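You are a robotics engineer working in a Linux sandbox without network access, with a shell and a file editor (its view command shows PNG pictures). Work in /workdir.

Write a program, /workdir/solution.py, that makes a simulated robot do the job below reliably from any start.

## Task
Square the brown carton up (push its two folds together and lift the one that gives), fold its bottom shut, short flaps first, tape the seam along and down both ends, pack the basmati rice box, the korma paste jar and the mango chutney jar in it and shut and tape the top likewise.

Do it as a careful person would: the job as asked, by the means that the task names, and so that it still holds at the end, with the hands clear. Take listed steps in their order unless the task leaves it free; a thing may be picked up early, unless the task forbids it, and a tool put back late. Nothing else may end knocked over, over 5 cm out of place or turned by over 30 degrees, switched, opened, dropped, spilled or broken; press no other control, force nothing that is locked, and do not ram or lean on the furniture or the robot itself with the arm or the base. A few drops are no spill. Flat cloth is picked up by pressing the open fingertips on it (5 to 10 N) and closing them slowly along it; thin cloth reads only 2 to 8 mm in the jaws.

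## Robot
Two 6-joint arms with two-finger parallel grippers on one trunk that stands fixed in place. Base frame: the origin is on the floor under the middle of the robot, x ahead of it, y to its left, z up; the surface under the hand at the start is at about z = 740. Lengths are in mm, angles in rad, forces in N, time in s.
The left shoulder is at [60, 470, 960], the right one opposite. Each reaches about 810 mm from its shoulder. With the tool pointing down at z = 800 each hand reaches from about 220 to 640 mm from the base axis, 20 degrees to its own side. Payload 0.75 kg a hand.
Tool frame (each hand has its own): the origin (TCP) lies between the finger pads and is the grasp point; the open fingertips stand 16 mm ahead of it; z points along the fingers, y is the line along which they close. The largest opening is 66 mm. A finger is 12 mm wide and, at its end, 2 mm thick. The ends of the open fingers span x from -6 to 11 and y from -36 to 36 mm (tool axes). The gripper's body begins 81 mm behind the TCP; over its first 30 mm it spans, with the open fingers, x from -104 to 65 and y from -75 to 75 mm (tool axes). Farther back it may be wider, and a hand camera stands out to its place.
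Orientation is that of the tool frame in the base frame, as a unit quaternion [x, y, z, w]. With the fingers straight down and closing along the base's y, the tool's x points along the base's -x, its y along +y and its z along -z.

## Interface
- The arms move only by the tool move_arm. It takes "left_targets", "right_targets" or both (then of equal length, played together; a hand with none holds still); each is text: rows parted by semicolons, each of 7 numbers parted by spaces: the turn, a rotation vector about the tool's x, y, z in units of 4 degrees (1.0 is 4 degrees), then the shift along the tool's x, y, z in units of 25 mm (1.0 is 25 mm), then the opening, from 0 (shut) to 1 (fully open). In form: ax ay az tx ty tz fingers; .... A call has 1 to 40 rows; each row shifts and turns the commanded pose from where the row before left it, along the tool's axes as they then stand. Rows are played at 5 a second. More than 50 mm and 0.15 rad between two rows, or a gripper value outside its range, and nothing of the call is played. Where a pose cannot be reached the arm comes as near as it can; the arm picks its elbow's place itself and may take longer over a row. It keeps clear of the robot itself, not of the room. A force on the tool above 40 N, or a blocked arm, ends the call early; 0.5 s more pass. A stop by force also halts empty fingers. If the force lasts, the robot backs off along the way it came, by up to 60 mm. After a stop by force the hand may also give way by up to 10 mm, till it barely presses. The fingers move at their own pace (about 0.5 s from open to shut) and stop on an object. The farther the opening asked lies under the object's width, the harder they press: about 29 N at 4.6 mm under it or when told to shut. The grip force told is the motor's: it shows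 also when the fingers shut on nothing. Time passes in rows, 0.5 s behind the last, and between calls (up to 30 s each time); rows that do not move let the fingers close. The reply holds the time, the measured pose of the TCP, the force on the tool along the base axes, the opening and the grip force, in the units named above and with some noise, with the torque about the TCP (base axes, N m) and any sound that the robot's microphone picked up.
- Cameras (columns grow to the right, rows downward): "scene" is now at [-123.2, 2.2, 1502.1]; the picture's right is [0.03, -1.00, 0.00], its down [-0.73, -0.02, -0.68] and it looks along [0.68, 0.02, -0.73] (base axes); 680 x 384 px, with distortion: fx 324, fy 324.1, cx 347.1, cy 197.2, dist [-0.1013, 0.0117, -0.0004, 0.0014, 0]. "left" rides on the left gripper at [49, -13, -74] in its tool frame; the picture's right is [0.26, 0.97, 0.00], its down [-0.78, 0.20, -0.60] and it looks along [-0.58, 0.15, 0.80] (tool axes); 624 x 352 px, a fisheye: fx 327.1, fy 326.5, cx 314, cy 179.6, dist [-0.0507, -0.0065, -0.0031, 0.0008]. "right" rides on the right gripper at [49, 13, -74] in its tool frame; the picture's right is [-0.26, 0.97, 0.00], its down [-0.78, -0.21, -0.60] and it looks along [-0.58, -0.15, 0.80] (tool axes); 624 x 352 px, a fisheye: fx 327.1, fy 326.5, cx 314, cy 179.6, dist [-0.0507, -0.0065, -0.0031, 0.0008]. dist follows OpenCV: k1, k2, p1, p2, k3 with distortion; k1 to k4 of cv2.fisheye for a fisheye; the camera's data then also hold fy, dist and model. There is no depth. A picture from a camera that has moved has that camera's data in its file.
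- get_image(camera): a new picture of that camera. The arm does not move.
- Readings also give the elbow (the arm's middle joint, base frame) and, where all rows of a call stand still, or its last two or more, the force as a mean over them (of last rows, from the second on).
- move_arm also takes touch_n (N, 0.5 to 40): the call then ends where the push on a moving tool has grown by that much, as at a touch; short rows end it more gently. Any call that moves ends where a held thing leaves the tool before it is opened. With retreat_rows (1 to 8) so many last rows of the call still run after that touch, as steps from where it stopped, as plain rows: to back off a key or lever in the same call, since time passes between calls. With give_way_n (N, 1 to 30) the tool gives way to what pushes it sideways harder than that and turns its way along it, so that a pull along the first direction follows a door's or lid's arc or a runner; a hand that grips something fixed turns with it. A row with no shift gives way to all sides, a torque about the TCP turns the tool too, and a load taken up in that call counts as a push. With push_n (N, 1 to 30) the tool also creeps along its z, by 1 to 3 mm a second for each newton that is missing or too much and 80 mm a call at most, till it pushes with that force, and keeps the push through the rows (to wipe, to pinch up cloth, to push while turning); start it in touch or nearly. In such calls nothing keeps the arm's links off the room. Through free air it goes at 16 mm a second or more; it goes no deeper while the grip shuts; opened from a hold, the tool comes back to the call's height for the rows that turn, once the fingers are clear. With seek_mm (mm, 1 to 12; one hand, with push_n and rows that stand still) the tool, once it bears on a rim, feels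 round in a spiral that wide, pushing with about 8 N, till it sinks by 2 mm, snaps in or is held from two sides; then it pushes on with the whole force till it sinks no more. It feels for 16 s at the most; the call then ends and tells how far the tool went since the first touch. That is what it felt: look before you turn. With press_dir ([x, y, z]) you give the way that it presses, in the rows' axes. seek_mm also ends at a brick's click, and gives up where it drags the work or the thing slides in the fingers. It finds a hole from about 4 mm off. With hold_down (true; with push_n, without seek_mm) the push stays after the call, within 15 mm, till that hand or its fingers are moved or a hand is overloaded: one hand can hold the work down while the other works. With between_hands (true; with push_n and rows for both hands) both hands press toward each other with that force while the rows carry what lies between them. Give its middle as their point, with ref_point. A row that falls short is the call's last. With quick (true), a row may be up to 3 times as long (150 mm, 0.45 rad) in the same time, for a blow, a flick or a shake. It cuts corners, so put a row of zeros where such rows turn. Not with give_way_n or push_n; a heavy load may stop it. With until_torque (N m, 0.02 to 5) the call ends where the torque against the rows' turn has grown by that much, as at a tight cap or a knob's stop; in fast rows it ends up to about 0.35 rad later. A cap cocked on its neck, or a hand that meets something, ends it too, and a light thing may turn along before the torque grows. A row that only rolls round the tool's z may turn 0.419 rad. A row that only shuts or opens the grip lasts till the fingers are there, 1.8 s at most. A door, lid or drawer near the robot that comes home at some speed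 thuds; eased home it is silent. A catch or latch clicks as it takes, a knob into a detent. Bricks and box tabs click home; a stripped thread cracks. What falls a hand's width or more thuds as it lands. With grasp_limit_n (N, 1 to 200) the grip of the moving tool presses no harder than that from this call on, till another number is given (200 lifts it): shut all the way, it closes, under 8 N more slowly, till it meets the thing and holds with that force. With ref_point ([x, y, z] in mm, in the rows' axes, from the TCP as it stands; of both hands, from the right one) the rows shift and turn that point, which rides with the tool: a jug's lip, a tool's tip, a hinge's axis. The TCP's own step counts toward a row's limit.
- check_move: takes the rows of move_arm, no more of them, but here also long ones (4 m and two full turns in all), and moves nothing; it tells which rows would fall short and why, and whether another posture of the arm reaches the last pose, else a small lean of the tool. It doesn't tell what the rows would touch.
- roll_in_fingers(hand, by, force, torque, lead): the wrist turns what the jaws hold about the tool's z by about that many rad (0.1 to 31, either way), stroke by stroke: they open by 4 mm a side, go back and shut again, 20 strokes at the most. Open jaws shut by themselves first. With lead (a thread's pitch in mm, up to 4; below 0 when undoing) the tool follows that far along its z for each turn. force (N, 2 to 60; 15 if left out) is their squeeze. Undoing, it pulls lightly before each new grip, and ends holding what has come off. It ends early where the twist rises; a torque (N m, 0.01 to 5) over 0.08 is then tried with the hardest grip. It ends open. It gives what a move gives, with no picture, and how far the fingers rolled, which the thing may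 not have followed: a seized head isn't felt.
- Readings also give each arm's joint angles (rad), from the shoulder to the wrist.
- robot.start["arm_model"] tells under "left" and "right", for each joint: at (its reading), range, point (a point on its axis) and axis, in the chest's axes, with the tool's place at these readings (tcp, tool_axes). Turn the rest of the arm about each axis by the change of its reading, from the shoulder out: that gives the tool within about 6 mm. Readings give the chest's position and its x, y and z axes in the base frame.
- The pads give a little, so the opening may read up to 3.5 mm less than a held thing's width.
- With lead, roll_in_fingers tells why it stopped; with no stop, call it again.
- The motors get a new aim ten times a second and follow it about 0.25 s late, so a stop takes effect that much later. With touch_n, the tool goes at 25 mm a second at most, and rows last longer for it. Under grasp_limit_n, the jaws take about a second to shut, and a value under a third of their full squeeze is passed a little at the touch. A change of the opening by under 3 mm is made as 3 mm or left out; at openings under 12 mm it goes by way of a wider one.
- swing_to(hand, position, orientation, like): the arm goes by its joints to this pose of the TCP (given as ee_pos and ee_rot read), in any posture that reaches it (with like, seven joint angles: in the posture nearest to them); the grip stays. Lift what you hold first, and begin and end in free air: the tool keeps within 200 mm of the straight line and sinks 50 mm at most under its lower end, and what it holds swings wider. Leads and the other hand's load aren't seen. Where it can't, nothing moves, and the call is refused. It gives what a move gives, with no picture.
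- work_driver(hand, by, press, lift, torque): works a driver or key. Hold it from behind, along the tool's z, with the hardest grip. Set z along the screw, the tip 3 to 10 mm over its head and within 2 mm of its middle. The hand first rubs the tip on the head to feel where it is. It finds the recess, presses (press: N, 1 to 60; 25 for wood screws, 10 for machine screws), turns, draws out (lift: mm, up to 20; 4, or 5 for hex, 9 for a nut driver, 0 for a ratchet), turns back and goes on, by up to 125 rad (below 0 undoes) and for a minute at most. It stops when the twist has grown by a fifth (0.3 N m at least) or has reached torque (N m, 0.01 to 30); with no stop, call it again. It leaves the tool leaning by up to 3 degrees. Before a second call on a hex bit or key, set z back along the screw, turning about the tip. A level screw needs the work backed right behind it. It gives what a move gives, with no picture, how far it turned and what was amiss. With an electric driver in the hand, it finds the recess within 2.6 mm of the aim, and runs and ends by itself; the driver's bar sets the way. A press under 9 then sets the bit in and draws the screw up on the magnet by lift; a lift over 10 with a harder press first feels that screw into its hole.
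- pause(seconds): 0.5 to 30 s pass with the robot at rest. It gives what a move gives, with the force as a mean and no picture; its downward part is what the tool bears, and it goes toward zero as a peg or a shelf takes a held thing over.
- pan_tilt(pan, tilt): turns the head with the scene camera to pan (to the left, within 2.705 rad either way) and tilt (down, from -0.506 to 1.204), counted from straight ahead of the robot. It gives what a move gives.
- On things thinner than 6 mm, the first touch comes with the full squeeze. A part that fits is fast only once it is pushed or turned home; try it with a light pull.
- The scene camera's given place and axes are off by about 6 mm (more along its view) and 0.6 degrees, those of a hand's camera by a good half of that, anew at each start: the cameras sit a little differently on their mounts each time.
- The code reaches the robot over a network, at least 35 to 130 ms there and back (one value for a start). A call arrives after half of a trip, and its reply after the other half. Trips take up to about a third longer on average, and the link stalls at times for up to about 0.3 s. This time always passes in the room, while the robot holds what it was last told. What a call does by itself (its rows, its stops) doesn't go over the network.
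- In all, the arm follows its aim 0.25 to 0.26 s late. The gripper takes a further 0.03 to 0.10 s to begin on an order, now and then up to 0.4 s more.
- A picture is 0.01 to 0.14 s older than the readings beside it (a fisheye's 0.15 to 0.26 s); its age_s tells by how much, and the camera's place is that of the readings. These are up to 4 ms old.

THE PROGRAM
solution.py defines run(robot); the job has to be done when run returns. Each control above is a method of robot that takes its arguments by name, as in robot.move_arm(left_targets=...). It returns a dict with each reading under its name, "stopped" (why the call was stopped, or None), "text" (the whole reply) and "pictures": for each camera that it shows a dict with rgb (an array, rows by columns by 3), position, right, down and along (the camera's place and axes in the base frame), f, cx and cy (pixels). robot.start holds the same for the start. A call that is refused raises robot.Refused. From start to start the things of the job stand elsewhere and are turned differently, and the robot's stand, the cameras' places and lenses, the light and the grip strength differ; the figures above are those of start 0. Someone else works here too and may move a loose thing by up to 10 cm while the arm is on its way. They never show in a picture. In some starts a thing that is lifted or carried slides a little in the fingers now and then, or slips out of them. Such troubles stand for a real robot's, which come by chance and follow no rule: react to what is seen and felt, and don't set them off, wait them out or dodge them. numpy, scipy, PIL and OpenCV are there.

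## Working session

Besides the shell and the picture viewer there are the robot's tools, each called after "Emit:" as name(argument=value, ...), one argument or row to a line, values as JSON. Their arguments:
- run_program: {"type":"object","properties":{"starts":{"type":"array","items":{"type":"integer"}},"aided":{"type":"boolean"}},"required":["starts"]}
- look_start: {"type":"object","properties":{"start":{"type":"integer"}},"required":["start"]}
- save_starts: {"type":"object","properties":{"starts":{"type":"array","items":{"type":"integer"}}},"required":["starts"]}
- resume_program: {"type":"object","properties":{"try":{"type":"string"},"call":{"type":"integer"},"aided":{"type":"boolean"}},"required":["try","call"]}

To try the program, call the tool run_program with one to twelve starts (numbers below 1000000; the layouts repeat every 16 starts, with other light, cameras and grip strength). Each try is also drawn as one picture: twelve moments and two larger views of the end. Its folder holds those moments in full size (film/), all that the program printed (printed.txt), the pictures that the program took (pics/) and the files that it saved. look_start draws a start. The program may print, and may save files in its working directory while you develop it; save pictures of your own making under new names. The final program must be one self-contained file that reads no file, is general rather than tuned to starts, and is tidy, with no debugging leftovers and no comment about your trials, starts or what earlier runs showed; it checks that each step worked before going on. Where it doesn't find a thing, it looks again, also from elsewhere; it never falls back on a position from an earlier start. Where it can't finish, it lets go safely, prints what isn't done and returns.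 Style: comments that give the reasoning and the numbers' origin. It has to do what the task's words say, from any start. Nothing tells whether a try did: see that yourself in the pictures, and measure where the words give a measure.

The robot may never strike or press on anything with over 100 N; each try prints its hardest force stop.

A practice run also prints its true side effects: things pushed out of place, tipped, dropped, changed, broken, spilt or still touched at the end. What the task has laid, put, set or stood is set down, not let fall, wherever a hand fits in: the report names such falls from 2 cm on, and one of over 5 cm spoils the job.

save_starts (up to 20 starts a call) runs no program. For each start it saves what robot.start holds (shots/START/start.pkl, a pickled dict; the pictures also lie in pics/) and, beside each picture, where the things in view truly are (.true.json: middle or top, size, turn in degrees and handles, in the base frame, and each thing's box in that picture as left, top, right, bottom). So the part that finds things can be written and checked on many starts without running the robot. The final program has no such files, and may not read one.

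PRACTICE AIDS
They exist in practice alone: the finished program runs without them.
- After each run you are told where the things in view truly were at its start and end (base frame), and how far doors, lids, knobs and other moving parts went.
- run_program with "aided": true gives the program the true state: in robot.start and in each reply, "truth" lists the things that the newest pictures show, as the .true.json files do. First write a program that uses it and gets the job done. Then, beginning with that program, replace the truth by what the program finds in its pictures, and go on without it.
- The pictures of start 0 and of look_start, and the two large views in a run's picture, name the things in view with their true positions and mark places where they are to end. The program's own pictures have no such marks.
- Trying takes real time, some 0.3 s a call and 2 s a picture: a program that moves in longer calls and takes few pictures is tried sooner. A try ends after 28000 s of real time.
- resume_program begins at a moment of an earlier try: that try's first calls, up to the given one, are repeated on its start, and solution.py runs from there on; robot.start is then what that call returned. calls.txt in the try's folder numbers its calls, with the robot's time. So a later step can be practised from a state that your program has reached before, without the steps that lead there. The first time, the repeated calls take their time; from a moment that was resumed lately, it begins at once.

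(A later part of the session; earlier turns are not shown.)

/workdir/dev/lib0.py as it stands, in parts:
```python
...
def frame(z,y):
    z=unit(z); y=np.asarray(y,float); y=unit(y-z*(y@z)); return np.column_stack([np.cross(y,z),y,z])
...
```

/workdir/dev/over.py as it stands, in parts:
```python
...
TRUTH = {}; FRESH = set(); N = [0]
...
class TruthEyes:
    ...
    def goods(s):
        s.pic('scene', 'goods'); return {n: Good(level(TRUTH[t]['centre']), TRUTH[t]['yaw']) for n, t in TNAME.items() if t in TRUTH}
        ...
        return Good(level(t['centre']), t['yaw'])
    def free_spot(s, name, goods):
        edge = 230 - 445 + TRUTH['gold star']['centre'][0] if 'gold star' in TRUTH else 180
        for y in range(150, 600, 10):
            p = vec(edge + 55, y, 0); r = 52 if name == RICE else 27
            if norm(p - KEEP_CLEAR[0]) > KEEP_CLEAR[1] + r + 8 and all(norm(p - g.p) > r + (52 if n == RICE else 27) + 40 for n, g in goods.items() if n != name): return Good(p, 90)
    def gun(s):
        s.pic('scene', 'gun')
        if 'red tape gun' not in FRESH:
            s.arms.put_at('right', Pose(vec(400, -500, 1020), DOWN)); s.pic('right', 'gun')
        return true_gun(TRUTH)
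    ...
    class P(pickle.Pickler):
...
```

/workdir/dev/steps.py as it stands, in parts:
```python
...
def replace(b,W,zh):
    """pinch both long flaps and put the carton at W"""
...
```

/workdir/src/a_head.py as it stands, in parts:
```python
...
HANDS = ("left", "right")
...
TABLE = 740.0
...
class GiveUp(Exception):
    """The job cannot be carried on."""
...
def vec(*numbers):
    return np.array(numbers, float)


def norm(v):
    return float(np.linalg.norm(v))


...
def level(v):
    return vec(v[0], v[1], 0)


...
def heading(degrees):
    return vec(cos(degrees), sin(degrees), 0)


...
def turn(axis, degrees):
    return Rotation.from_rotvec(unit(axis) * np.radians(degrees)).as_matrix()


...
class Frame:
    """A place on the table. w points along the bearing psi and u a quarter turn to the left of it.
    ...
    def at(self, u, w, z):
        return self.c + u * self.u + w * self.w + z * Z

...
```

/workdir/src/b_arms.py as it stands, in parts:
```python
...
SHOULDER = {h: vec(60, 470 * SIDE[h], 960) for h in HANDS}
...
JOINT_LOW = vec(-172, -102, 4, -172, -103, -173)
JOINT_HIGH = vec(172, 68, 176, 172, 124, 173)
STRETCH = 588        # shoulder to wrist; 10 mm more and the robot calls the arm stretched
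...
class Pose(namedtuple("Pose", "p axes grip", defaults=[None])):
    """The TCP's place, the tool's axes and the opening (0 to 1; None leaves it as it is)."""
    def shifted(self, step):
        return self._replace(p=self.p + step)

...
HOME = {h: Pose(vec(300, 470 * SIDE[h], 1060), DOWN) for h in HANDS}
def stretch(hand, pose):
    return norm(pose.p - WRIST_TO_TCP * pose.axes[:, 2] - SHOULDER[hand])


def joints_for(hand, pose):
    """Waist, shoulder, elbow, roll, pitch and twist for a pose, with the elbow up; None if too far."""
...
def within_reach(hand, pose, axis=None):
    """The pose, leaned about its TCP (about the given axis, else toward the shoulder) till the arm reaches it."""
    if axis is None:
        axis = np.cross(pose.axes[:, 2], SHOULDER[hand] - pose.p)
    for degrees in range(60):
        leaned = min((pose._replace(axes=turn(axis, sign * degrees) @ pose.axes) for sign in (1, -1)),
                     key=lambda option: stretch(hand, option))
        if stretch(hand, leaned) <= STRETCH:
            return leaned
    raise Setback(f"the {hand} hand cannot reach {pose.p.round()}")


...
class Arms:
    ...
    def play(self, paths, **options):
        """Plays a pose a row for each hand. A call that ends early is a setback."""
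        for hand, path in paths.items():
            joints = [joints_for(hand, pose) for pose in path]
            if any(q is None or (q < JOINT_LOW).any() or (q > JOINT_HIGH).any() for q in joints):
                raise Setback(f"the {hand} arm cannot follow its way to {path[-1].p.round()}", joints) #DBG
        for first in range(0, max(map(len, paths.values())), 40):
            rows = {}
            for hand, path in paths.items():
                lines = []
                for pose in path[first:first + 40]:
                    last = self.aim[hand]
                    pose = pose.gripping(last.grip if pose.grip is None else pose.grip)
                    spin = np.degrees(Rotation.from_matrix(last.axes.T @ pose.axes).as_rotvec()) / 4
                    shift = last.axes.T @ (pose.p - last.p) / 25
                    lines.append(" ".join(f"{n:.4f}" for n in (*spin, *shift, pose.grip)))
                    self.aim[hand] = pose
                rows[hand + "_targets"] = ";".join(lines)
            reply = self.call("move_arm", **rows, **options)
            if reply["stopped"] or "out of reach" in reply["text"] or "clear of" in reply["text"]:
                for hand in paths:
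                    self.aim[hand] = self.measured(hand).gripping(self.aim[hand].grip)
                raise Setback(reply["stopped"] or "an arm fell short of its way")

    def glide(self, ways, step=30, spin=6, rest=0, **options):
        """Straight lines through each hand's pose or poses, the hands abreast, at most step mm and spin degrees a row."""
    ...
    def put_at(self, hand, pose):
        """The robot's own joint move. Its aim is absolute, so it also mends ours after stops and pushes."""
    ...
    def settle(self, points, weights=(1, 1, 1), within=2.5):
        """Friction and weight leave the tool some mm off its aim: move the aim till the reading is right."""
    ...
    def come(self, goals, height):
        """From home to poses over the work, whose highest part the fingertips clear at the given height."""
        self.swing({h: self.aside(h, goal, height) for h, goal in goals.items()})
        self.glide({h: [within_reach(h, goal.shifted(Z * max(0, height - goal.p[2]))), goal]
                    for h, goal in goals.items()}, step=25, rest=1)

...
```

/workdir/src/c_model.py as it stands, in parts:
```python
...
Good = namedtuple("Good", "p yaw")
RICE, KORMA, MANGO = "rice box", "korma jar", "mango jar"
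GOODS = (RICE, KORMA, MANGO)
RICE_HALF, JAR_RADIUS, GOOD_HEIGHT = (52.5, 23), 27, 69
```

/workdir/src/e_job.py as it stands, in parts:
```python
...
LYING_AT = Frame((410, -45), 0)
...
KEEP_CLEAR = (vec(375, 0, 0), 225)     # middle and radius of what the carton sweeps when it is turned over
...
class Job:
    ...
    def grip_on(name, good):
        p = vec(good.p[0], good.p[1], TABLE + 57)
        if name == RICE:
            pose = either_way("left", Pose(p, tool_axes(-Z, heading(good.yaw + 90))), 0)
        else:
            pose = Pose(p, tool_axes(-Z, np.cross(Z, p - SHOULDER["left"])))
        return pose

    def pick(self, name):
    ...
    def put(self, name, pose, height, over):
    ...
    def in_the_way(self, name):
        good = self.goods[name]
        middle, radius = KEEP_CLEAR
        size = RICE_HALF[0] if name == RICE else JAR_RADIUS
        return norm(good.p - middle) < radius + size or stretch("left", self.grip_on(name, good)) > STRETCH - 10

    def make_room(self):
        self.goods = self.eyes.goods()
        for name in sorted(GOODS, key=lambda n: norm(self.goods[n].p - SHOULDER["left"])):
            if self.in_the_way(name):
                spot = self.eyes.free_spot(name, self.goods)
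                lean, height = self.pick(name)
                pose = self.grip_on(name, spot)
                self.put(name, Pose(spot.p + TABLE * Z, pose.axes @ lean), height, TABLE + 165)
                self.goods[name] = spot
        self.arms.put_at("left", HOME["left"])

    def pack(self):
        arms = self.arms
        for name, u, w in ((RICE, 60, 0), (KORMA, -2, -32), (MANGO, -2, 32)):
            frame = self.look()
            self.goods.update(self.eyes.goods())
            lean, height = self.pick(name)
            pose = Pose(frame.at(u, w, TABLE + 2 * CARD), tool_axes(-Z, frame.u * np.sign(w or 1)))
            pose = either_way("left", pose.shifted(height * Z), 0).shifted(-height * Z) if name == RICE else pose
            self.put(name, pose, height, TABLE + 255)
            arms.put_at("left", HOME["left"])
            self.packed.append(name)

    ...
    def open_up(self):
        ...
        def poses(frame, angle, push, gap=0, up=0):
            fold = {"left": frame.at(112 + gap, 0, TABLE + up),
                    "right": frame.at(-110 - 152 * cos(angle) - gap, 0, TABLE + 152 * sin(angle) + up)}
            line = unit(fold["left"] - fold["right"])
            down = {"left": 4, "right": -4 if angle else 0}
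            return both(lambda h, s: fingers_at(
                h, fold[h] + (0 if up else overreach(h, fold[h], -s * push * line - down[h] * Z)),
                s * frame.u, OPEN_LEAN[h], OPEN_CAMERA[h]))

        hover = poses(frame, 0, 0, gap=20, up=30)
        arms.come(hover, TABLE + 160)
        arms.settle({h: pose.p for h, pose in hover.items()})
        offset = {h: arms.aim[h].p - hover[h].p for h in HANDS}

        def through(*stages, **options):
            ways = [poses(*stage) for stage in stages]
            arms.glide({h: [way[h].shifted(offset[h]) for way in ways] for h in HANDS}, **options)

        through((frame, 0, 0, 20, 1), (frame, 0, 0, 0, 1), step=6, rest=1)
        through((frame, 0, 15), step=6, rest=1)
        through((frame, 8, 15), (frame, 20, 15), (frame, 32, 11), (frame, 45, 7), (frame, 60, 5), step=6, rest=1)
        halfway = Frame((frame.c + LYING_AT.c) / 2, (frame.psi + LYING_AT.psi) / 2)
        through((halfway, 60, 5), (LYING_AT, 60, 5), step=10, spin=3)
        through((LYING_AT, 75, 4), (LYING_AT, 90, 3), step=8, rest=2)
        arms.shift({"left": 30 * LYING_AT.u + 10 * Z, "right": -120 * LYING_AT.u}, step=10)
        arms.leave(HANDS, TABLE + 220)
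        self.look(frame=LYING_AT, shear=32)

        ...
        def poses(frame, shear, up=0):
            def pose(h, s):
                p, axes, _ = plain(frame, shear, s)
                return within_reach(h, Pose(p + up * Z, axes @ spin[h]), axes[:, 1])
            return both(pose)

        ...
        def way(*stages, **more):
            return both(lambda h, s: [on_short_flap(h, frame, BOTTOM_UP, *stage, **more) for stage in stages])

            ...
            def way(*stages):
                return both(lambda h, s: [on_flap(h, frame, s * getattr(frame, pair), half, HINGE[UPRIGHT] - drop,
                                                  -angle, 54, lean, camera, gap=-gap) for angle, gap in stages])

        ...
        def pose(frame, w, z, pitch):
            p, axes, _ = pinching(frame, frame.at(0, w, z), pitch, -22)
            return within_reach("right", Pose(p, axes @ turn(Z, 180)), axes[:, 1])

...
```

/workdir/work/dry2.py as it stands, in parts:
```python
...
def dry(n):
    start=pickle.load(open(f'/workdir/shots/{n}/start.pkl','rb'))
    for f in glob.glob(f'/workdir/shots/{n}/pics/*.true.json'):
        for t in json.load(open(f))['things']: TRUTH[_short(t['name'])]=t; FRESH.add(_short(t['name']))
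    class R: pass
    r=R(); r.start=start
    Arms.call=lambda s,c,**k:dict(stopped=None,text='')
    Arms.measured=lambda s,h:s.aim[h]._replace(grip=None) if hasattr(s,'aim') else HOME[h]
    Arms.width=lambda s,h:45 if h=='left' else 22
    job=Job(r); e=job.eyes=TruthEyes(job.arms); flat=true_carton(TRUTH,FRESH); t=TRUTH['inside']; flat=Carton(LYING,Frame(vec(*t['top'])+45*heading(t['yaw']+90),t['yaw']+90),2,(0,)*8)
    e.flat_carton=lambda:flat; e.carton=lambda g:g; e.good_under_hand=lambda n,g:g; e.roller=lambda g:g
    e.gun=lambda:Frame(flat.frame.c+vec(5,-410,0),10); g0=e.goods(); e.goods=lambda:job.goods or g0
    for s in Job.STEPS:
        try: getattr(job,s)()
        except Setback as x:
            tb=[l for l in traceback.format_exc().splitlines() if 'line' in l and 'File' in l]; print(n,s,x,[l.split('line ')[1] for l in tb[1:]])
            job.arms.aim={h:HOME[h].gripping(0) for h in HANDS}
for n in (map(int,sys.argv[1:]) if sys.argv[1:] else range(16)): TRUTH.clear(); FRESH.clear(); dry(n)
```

```bash
cd /workdir && python3 - <<'E'
import re
p='src/b_arms.py'; s=open(p).read()
s=s.replace(', joints) #DBG',')')
s=s.replace('''        if stretch(hand, leaned) <= STRETCH:
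''','''        if stretch(hand, leaned) <= STRETCH and joints_for(hand, leaned)[1] <= 66:
''')
s=s.replace("JOINT_HIGH = vec(172, 68,","JOINT_HIGH = vec(172, 69.5,")
open(p,'w').write(s)
p='src/e_job.py'; s=open(p).read()
old=s[s.index("    def make_room(self):"):s.index("    def pack(self):")]
new='''    def parking(self, name, room):
        """The free spot nearest to the work, and outside it, where the hand can take the thing from straight above."""
        middle, radius = KEEP_CLEAR
        x, y = np.mgrid[200:620:10, 100:520:10]
        spots = np.stack([x.ravel(), y.ravel(), 0 * x.ravel()], 1).astype(float)
        reach = np.linalg.norm(spots - level(SHOULDER["left"]), axis=1)
        best = None
        for yaw in (90, 0) if name == RICE else (0,):
            # The rice box counts as three discs in a row.
            discs = [spots + along * heading(yaw) for along in ((-30, 0, 30) if name == RICE else (0,))]
            outside = np.min([np.linalg.norm(disc - middle, axis=1) for disc in discs], 0) - radius - JAR_RADIUS
            free = np.min([room(disc) for disc in discs], 0) - JAR_RADIUS
            cost = outside + 10 * np.maximum(0, 32 - free) + 1e4 * ((outside < 10) | (free < 12) | (reach < 235) | (reach > 550))
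            if best is None or cost.min() < best[0]:
                best = cost.min(), Good(spots[cost.argmin()], yaw)
        if best[0] >= 1e4:
            raise GiveUp(f"there is no room to put the {name} aside")
        return best[1]

    def make_room(self):
        while True:
            self.goods = self.eyes.goods()
            names = [name for name in GOODS if self.in_the_way(name)]
            if not names:
                return
            name = min(names, key=lambda n: norm(self.goods[n].p - SHOULDER["left"]))
            spot = self.parking(name, self.eyes.room(name, self.goods))
            lean, height = self.pick(name)
            # A leaned grip must keep its lean; turn it so that the wrist stays bent, off its singular straight.
            plain = self.grip_on(name, spot)
            options = [Pose(plain.p, turn(Z, spin) @ plain.axes @ lean)
                       for spin in ((0, 180) if name == RICE else (0, 60, -60, 120, -120))]

            def awkward(pose):
                q = joints_for("left", pose)
                return 1e3 if q is None else abs(q[5]) / 10 + max(0, abs(q[5]) - 160) * 10 + max(0, 25 - q[4]) * 2

            self.put(name, Pose(spot.p + TABLE * Z, min(options, key=awkward).axes), height, TABLE + 165)
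            self.arms.put_at("left", HOME["left"])

'''
s=s.replace(old,new)
old=s[s.index("        hover = poses(frame, 0, 0, gap=20, up=30)"):s.index("        halfway = Frame((frame.c + LYING_AT.c)")]
new='''        # Where the left fold lies beyond the left hand's reach, the right hand first slides the carton over.
        met = frame
        while norm(level(met.at(112, 0, 0) - SHOULDER["left"])) > 685:
            met = Frame(met.at(5, 0, 0), met.psi)

        def apart(*stage):
            return {"left": poses(met, *stage)["left"], "right": poses(frame, *stage)["right"]}

        hover = apart(0, 0, 20, 30)
        arms.come(hover, TABLE + 160)
        arms.settle({h: pose.p for h, pose in hover.items()})
        offset = {h: arms.aim[h].p - hover[h].p for h in HANDS}

        def through(*ways, **options):
            arms.glide({h: [way[h].shifted(offset[h]) for way in ways] for h in HANDS}, **options)

        through(apart(0, 0, 20, 1), poses(met, 0, 0, 0, 1), step=6, rest=1)
        through(poses(met, 0, 15), step=6, rest=1)
        through(*[poses(met, *stage) for stage in ((8, 15), (20, 15), (32, 11), (45, 7), (60, 5))], step=6, rest=1)
'''
s=s.replace(old,new)
s=s.replace("through((halfway, 60, 5), (LYING_AT, 60, 5), step","through(poses(halfway, 60, 5), poses(LYING_AT, 60, 5), step")
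s=s.replace("through((LYING_AT, 75, 4), (LYING_AT, 90, 3), step","through(poses(LYING_AT, 75, 4), poses(LYING_AT, 90, 3), step")
s=s.replace("halfway = Frame((frame.c + LYING_AT.c) / 2, (frame.psi + LYING_AT.psi) / 2)","halfway = Frame((met.c + LYING_AT.c) / 2, (met.psi + LYING_AT.psi) / 2)")
open(p,'w').write(s)
p='dev/over.py'; s=open(p).read()
old=s[s.index("    def free_spot"):s.index("    def gun(s)")]
new='''    def room(s, name, goods):
        star = TRUTH['gold star']['centre'] if 'gold star' in TRUTH else (395, 245, 0); print('   star', star if 'gold star' in TRUTH else None)
        D = [(g.p + a * heading(g.yaw), 27) for n, g in goods.items() if n != name for a in ((-30, 0, 30) if n == RICE else (0,))] + [(level(star), 30)]
        D += [(level(star) + vec(-65 + i * 62, 61 + j * 62, 0), 14) for i in range(3) for j in range(3)] + [(level(star) + vec(87, 28 + j * 40, 0), 30) for j in range(5)]
        return lambda P: np.minimum(np.min([np.linalg.norm(P - c, axis=1) - r for c, r in D], 0), P[:, 0] - (star[0] - 215) + 10)
'''
s=s.replace(old,new); open(p,'w').write(s)
p='work/dry2.py'; s=open(p).read()
s=s.replace("e.goods=lambda:job.goods or g0","e.goods=lambda:dict(g0)\n    pk=job.parking\n    def parking(nm,room):\n        r=g0[nm]=pk(nm,room); out.append(f'{nm[0]}{r.p[:2]}{r.yaw}'); return r\n    job.parking=parking; out=[]")
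s=s.replace("except Setback as x:","except (Setback,GiveUp) as x:").replace("for n in (map","    print(n,*out)\nfor n in (map")
open(p,'w').write(s)
E
./bld && python3 work/dry2.py | grep -v star
```

```text
0 k[340. 260.]0 m[510. 230.]0 r[290. 360.]90
1 m[230. 220.]0 k[540. 210.]0 r[260. 330.]90
2 k[230. 220.]0 r[570. 270.]90 m[250. 310.]0
3 k[340. 260.]0 r[290. 360.]90
4 m[230. 220.]0 k[250. 310.]0 r[570. 270.]90
5 k[230. 220.]0 m[540. 210.]0 r[260. 330.]90
6 m[290. 250.]0 r[300. 370.]90 k[330. 490.]0
7 m[230. 220.]0 k[540. 210.]0 r[260. 330.]90
8 m[340. 260.]0 k[520. 220.]0 r[290. 360.]90
9 m[340. 260.]0 k[460. 250.]0 r[550. 230.]90
10 m[340. 260.]0 k[460. 250.]0
11 k[230. 220.]0 r[260. 330.]90
12 r[230. 250.]90 k[540. 210.]0 m[570. 290.]0
13 k[340. 260.]0 m[410. 310.]0
14 k[230. 220.]0 r[570. 270.]90 m[250. 310.]0
15 m[290. 250.]0 k[310. 340.]0 r[300. 460.]90
```

```bash
cd /workdir && ls && ls src dev work && cat bld && wc -l src/*.py dev/over.py
```

```text
__pycache__
bld
dev
last
lg
mk
pics
runs
shots
solution.py
src
start0
work
dev:
e.py
geo.py
lib.py
lib0.py
over.py
steps.py

src:
a_head.py
b_arms.py
c_model.py
e_job.py

work:
cm.py
crop.py
dry.py
dry2.py
ks.py
lay.py
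m.png
m2.png
m3.png
mont.py
sheet.py
t.py
u.py
#!/usr/bin/env python3
# bld [eyes=truth] [last=N] [loud=i:level,...] [from=run@call] [x=extra.py] [final]
import sys,glob,os,py_compile
a=dict(x.split('=',1) if '=' in x else (x,1) for x in sys.argv[1:])
src=''.join(open(f).read() for f in sorted(glob.glob('/workdir/src/*.py')))
if 'final' not in a:
    res=None
    if 'from' in a:
        r,c=a['from'].split('@'); res=(os.path.basename(sorted(glob.glob(f'/workdir/runs/{r}*'))[0]),int(c))
    loud={int(k):int(v) for k,v in (x.split(':') for x in a.get('loud','').split(',') if x)}
    src+=f"\nRESUME={res!r}; EYES={a.get('eyes','truth')!r}; LAST={int(a.get('last',99))}; LOUD={loud!r}\n"+open('/workdir/dev/over.py').read()
    if 'x' in a: src+=open(a['x']).read()
open('/workdir/solution.py','w').write(src); py_compile.compile('/workdir/solution.py',doraise=True)
  100 src/a_head.py
  235 src/b_arms.py
   26 src/c_model.py
  521 src/e_job.py
  129 dev/over.py
 1011 total
```

```bash
cd /workdir && cat src/a_head.py src/b_arms.py src/c_model.py
```

```text
"""Squares the brown carton, shuts and tapes its bottom, packs it, and shuts and tapes its top.

Lengths are in mm and angles in degrees, in the robot's base frame.
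"""
from collections import namedtuple

import cv2
import numpy as np
from scipy import ndimage, optimize
from scipy.spatial.transform import Rotation

X, Y, Z = np.eye(3)
HANDS = ("left", "right")
SIDE = {"left": 1, "right": -1}
TABLE = 740.0


class Setback(Exception):
    """A step did not go as planned; the job lets go, looks again and goes on from what it sees."""


class GiveUp(Exception):
    """The job cannot be carried on."""


# ------------------------------------------------------------------------------------------------
# Geometry
# ------------------------------------------------------------------------------------------------

def vec(*numbers):
    return np.array(numbers, float)


def norm(v):
    return float(np.linalg.norm(v))


def unit(v):
    return np.asarray(v, float) / np.linalg.norm(v)


def level(v):
    return vec(v[0], v[1], 0)


def sin(degrees):
    return np.sin(np.radians(degrees))


def cos(degrees):
    return np.cos(np.radians(degrees))


def heading(degrees):
    return vec(cos(degrees), sin(degrees), 0)


def bearing(v):
    return float(np.degrees(np.arctan2(v[1], v[0])))


def wrap(degrees, period=360):
    return (degrees + period / 2) % period - period / 2


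def turn(axis, degrees):
    return Rotation.from_rotvec(unit(axis) * np.radians(degrees)).as_matrix()


def angle_between(first, second):
    return float(np.degrees(Rotation.from_matrix(first.T @ second).magnitude()))


def tool_axes(fingers, jaws):
    """The tool's axes with its fingers along one direction, closing as nearly as may be along another."""
    z = unit(fingers)
    y = unit(jaws - z * (jaws @ z))
    return np.column_stack([np.cross(y, z), y, z])


class Frame:
    """A place on the table. w points along the bearing psi and u a quarter turn to the left of it.

    For the carton, u runs along its long walls toward the left hand's end, w away from the robot.
    """

    def __init__(self, centre, psi):
        self.c, self.psi = level(centre), float(psi)
        self.w, self.u = heading(psi), heading(psi + 90)

    def at(self, u, w, z):
        return self.c + u * self.u + w * self.w + z * Z

    def local(self, point):
        d = point - self.c
        return vec(d @ self.u, d @ self.w, d[2])

    def near(self, other, mm, degrees):
        return norm(self.c - other.c) <= mm and abs(wrap(self.psi - other.psi)) <= degrees


# ------------------------------------------------------------------------------------------------
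# The arms
# ------------------------------------------------------------------------------------------------

# Sizes from robot.start["arm_model"]. The upper arm is cranked by 60 mm over its 300 mm.
SHOULDER = {h: vec(60, 470 * SIDE[h], 960) for h in HANDS}
UPPER_ARM, FOREARM, WRIST_TO_TCP = 305.9, 300.0, 199.7
CRANK = np.degrees(np.arctan2(60, 300))
JOINT_LOW = vec(-172, -102, 4, -172, -103, -173)
JOINT_HIGH = vec(172, 69.5, 176, 172, 124, 173)
STRETCH = 588        # shoulder to wrist; 10 mm more and the robot calls the arm stretched
TIP = 16             # the fingertips stand this far ahead of the TCP
OPENING = 66
DOWN = tool_axes(-Z, Y)


class Pose(namedtuple("Pose", "p axes grip", defaults=[None])):
    """The TCP's place, the tool's axes and the opening (0 to 1; None leaves it as it is)."""

    def shifted(self, step):
        return self._replace(p=self.p + step)

    def gripping(self, grip):
        return self._replace(grip=grip)


# Straight ahead of each shoulder the arms hide nothing of the work from the head's camera.
HOME = {h: Pose(vec(300, 470 * SIDE[h], 1060), DOWN) for h in HANDS}


def stretch(hand, pose):
    return norm(pose.p - WRIST_TO_TCP * pose.axes[:, 2] - SHOULDER[hand])


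def joints_for(hand, pose):
    """Waist, shoulder, elbow, roll, pitch and twist for a pose, with the elbow up; None if too far."""
    d = pose.p - WRIST_TO_TCP * pose.axes[:, 2] - SHOULDER[hand]
    length = norm(d)
    if length > STRETCH + 9:
        return None
    ahead = unit(level(d))
    side = np.cross(Z, ahead)
    rise = np.arctan2(d[2], d @ ahead) + np.arccos(
        (UPPER_ARM ** 2 + length ** 2 - FOREARM ** 2) / (2 * UPPER_ARM * length))
    fore = unit(d - UPPER_ARM * (ahead * np.cos(rise) + Z * np.sin(rise)))
    shoulder = 90 - np.degrees(rise) - CRANK
    elbow = 90 - np.degrees(np.arctan2(fore[2], fore @ ahead)) - shoulder
    _, y, z = pose.axes.T
    up = np.cross(fore, side)
    roll = np.arctan2(z @ side, -(z @ up))
    hinge = side * np.cos(roll) + up * np.sin(roll)
    pitch = np.arccos(np.clip(fore @ z, -1, 1))
    twist = np.arctan2(np.cross(hinge, y) @ z, hinge @ y)
    return vec(bearing(ahead), shoulder, elbow, *np.degrees([roll, pitch, twist]))


def pose_for(hand, joints):
    waist, shoulder, elbow, roll, pitch, twist = joints
    ahead, side = heading(waist), heading(waist + 90)
    upper = ahead * sin(shoulder + CRANK) + Z * cos(shoulder + CRANK)
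    fore = ahead * sin(shoulder + elbow) + Z * cos(shoulder + elbow)
    up = np.cross(fore, side)
    z = fore * cos(pitch) + (side * sin(roll) - up * cos(roll)) * sin(pitch)
    hinge = side * cos(roll) + up * sin(roll)
    y = hinge * cos(twist) + np.cross(z, hinge) * sin(twist)
    return Pose(SHOULDER[hand] + UPPER_ARM * upper + FOREARM * fore + WRIST_TO_TCP * z, tool_axes(z, y))


def within_reach(hand, pose, axis=None):
    """The pose, leaned about its TCP (about the given axis, else toward the shoulder) till the arm reaches it."""
    if axis is None:
        axis = np.cross(pose.axes[:, 2], SHOULDER[hand] - pose.p)
    for degrees in range(60):
        leaned = min((pose._replace(axes=turn(axis, sign * degrees) @ pose.axes) for sign in (1, -1)),
                     key=lambda option: stretch(hand, option))
        if stretch(hand, leaned) <= STRETCH and joints_for(hand, leaned)[1] <= 66:
            return leaned
    raise Setback(f"the {hand} hand cannot reach {pose.p.round()}")


def either_way(hand, pose, twist):
    """The jaws grip alike after half a turn: the way round that leaves the last joint nearer to twist."""
    def miss(option):
        return abs(joints_for(hand, within_reach(hand, option))[5] - twist)
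    return min((pose, pose._replace(axes=pose.axes @ turn(Z, 180))), key=miss)


def fingers_at(hand, tip, outward, lean, camera, grip=0):
    """Fingertips at a point, the wrist leaned outward, the hand's camera turned from there by so many degrees."""
    x = turn(Z, camera) @ outward
    axes = turn(np.cross(Z, outward), lean) @ tool_axes(-Z, np.cross(-Z, x))
    return within_reach(hand, Pose(tip - TIP * axes[:, 2], axes, grip))


def overreach(hand, point, force):
    """How far beyond a point the soft arm must aim to push on it with a force (N).

    The waist gives about 0.75 degrees per N m and shoulder and elbow a third of that; along the
    arm only the wrist gives.
    """
    out = level(point - SHOULDER[hand])
    lever = out @ out / 1000
    ahead = unit(out)
    side = np.cross(Z, ahead)
    return (side * (force @ side) * (0.013 * lever + 0.3) + ahead * (force @ ahead) * 0.3
            + Z * force[2] * (0.0045 * lever + 0.2))


class Arms:
    """Moves the arms by absolute poses. The robot takes steps from its last aim, so that is kept here."""

    def __init__(self, robot):
        self.robot, self.reply = robot, robot.start
        self.aim = {h: self.measured(h).gripping(min(1, self.width(h) / OPENING)) for h in HANDS}
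        self.heard = ""

    def call(self, control, **arguments):
        try:
            reply = getattr(self.robot, control)(**arguments)
        except self.robot.Refused as refusal:
            raise Setback(f"{control} was refused: {refusal}") from None
        if "left_ee_pos" in reply:
            self.reply = reply
        self.heard += " ".join(line for line in reply["text"].splitlines() if line.startswith("heard"))
        return reply

    def measured(self, hand):
        return Pose(vec(*self.reply[hand + "_ee_pos"]), Rotation.from_quat(self.reply[hand + "_ee_rot"]).as_matrix())

    def width(self, hand):
        return self.reply[hand + "_width"]

    def force(self, hand):
        return vec(*self.reply[hand + "_contact_force"])

    def play(self, paths, **options):
        """Plays a pose a row for each hand. A call that ends early is a setback."""
        for hand, path in paths.items():
            joints = [joints_for(hand, pose) for pose in path]
            if any(q is None or (q < JOINT_LOW).any() or (q > JOINT_HIGH).any() for q in joints):
                raise Setback(f"the {hand} arm cannot follow its way to {path[-1].p.round()}")
        for first in range(0, max(map(len, paths.values())), 40):
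            rows = {}
            for hand, path in paths.items():
                lines = []
                for pose in path[first:first + 40]:
                    last = self.aim[hand]
                    pose = pose.gripping(last.grip if pose.grip is None else pose.grip)
                    spin = np.degrees(Rotation.from_matrix(last.axes.T @ pose.axes).as_rotvec()) / 4
                    shift = last.axes.T @ (pose.p - last.p) / 25
                    lines.append(" ".join(f"{n:.4f}" for n in (*spin, *shift, pose.grip)))
                    self.aim[hand] = pose
                rows[hand + "_targets"] = ";".join(lines)
            reply = self.call("move_arm", **rows, **options)
            if reply["stopped"] or "out of reach" in reply["text"] or "clear of" in reply["text"]:
                for hand in paths:
                    self.aim[hand] = self.measured(hand).gripping(self.aim[hand].grip)
                raise Setback(reply["stopped"] or "an arm fell short of its way")

    def glide(self, ways, step=30, spin=6, rest=0, **options):
        """Straight lines through each hand's pose or poses, the hands abreast, at most step mm and spin degrees a row."""
        ways = {h: [way] if isinstance(way, Pose) else way for h, way in ways.items()}
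        paths = {h: [self.aim[h]] for h in ways}
        for goals in zip(*ways.values()):
            legs = [(paths[h][-1], goal) for h, goal in zip(ways, goals)]
            count = int(np.ceil(max(max(norm(b.p - a.p) / step, angle_between(a.axes, b.axes) / spin, 1)
                                    for a, b in legs)))
            for hand, (a, b) in zip(ways, legs):
                swing = Rotation.from_matrix(a.axes.T @ b.axes).as_rotvec()
                paths[hand] += [Pose(a.p + (b.p - a.p) * t, a.axes @ Rotation.from_rotvec(swing * t).as_matrix(), b.grip)
                                for t in np.arange(1, count + 1) / count]
        self.play({h: path[1:] + path[-1:] * rest for h, path in paths.items()}, **options)

    def shift(self, steps, **options):
        self.glide({h: self.aim[h].shifted(step) for h, step in steps.items()}, **options)

    def grip(self, openings):
        """Four still rows let the fingers get there."""
        self.glide({h: self.aim[h].gripping(opening) for h, opening in openings.items()}, rest=3)

    def swing(self, goals, step=42, spin=8):
        """Through free air by the joints, which takes a long turn of the tool the way round that the wrist allows."""
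        ends = {h: (joints_for(h, self.aim[h]), joints_for(h, goal)) for h, goal in goals.items()}
        if any(q is None for pair in ends.values() for q in pair):
            raise Setback("a pose is out of reach")
        count = 1
        while True:
            paths = {h: [pose_for(h, a + (b - a) * t).gripping(goals[h].grip) for t in np.linspace(0, 1, count + 1)]
                     for h, (a, b) in ends.items()}
            if all(norm(b.p - a.p) < step and angle_between(a.axes, b.axes) < spin
                   for path in paths.values() for a, b in zip(path, path[1:])):
                return self.play({h: path[1:] for h, path in paths.items()})
            count += 1 + count // 6

    def put_at(self, hand, pose):
        """The robot's own joint move. Its aim is absolute, so it also mends ours after stops and pushes."""
        waist, shoulder, elbow, roll, pitch, twist = np.radians(joints_for(hand, pose))
        sign = -SIDE[hand]
        self.call("swing_to", hand=hand, position=pose.p.tolist(),
                  orientation=Rotation.from_matrix(pose.axes).as_quat().tolist(),
                  like=[float(q) for q in (sign * waist, shoulder, 0, elbow, sign * roll, pitch, sign * twist)])
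        self.aim[hand] = pose.gripping(self.aim[hand].grip)

    def settle(self, points, weights=(1, 1, 1), within=2.5):
        """Friction and weight leave the tool some mm off its aim: move the aim till the reading is right."""
        for _ in range(3):
            misses = {h: (point - self.measured(h).p) * weights for h, point in points.items()}
            misses = {h: miss for h, miss in misses.items() if norm(miss) > within}
            if not misses:
                return
            self.shift(misses, step=8, rest=1)

    @staticmethod
    def aside(hand, pose, height):
        """A pose over the work and nearer to the hand's shoulder, where the tool can turn clear of the other hand."""
        p = pose.p + 110 * unit(level(SHOULDER[hand] - pose.p))
        return within_reach(hand, pose._replace(p=vec(p[0], p[1], max(p[2], height))))

    def come(self, goals, height):
        """From home to poses over the work, whose highest part the fingertips clear at the given height."""
        self.swing({h: self.aside(h, goal, height) for h, goal in goals.items()})
        self.glide({h: [within_reach(h, goal.shifted(Z * max(0, height - goal.p[2]))), goal]
                    for h, goal in goals.items()}, step=25, rest=1)

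    def leave(self, hands, height):
        """Straight up to the given height, aside and home."""
        ways = {}
        for hand in hands:
            over = within_reach(hand, self.aim[hand].shifted(Z * max(0, height - self.aim[hand].p[2])))
            ways[hand] = [over, self.aside(hand, over, height)]
        self.glide(ways, step=20)
        for hand in hands:
            self.put_at(hand, HOME[hand])


# ------------------------------------------------------------------------------------------------
# The things of the job, as measured
# ------------------------------------------------------------------------------------------------

HALF_LONG, HALF_SHORT, CARD = 110, 75, 3.5     # half the carton's inside, and the card's thickness
HALF_WALL, FLAP = 51, 76
SHORT_DROP = 4                                 # the short flaps hinge one card's thickness under the long ones
LYING, BOTTOM_UP, ON_SIDE, UPRIGHT = "lying", "bottom up", "on its side", "upright"
# Height of the upper long flaps' hinges: on its open top flaps, and on its shut bottom.
HINGE = {BOTTOM_UP: TABLE + 177, UPRIGHT: TABLE + 105}


class Carton(namedtuple("Carton", "stance frame shear flaps")):
    """Shear is the angle at the left fold: 2 when flat, 90 when square.

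    Flaps are the bottom's left, right, front and back, then the top's: 0 in line with the wall,
    90 shut. The frame is at the middle of the lowest wall when lying, else at the carton's middle.
    """


Good = namedtuple("Good", "p yaw")
RICE, KORMA, MANGO = "rice box", "korma jar", "mango jar"
GOODS = (RICE, KORMA, MANGO)
RICE_HALF, JAR_RADIUS, GOOD_HEIGHT = (52.5, 23), 27, 69
```

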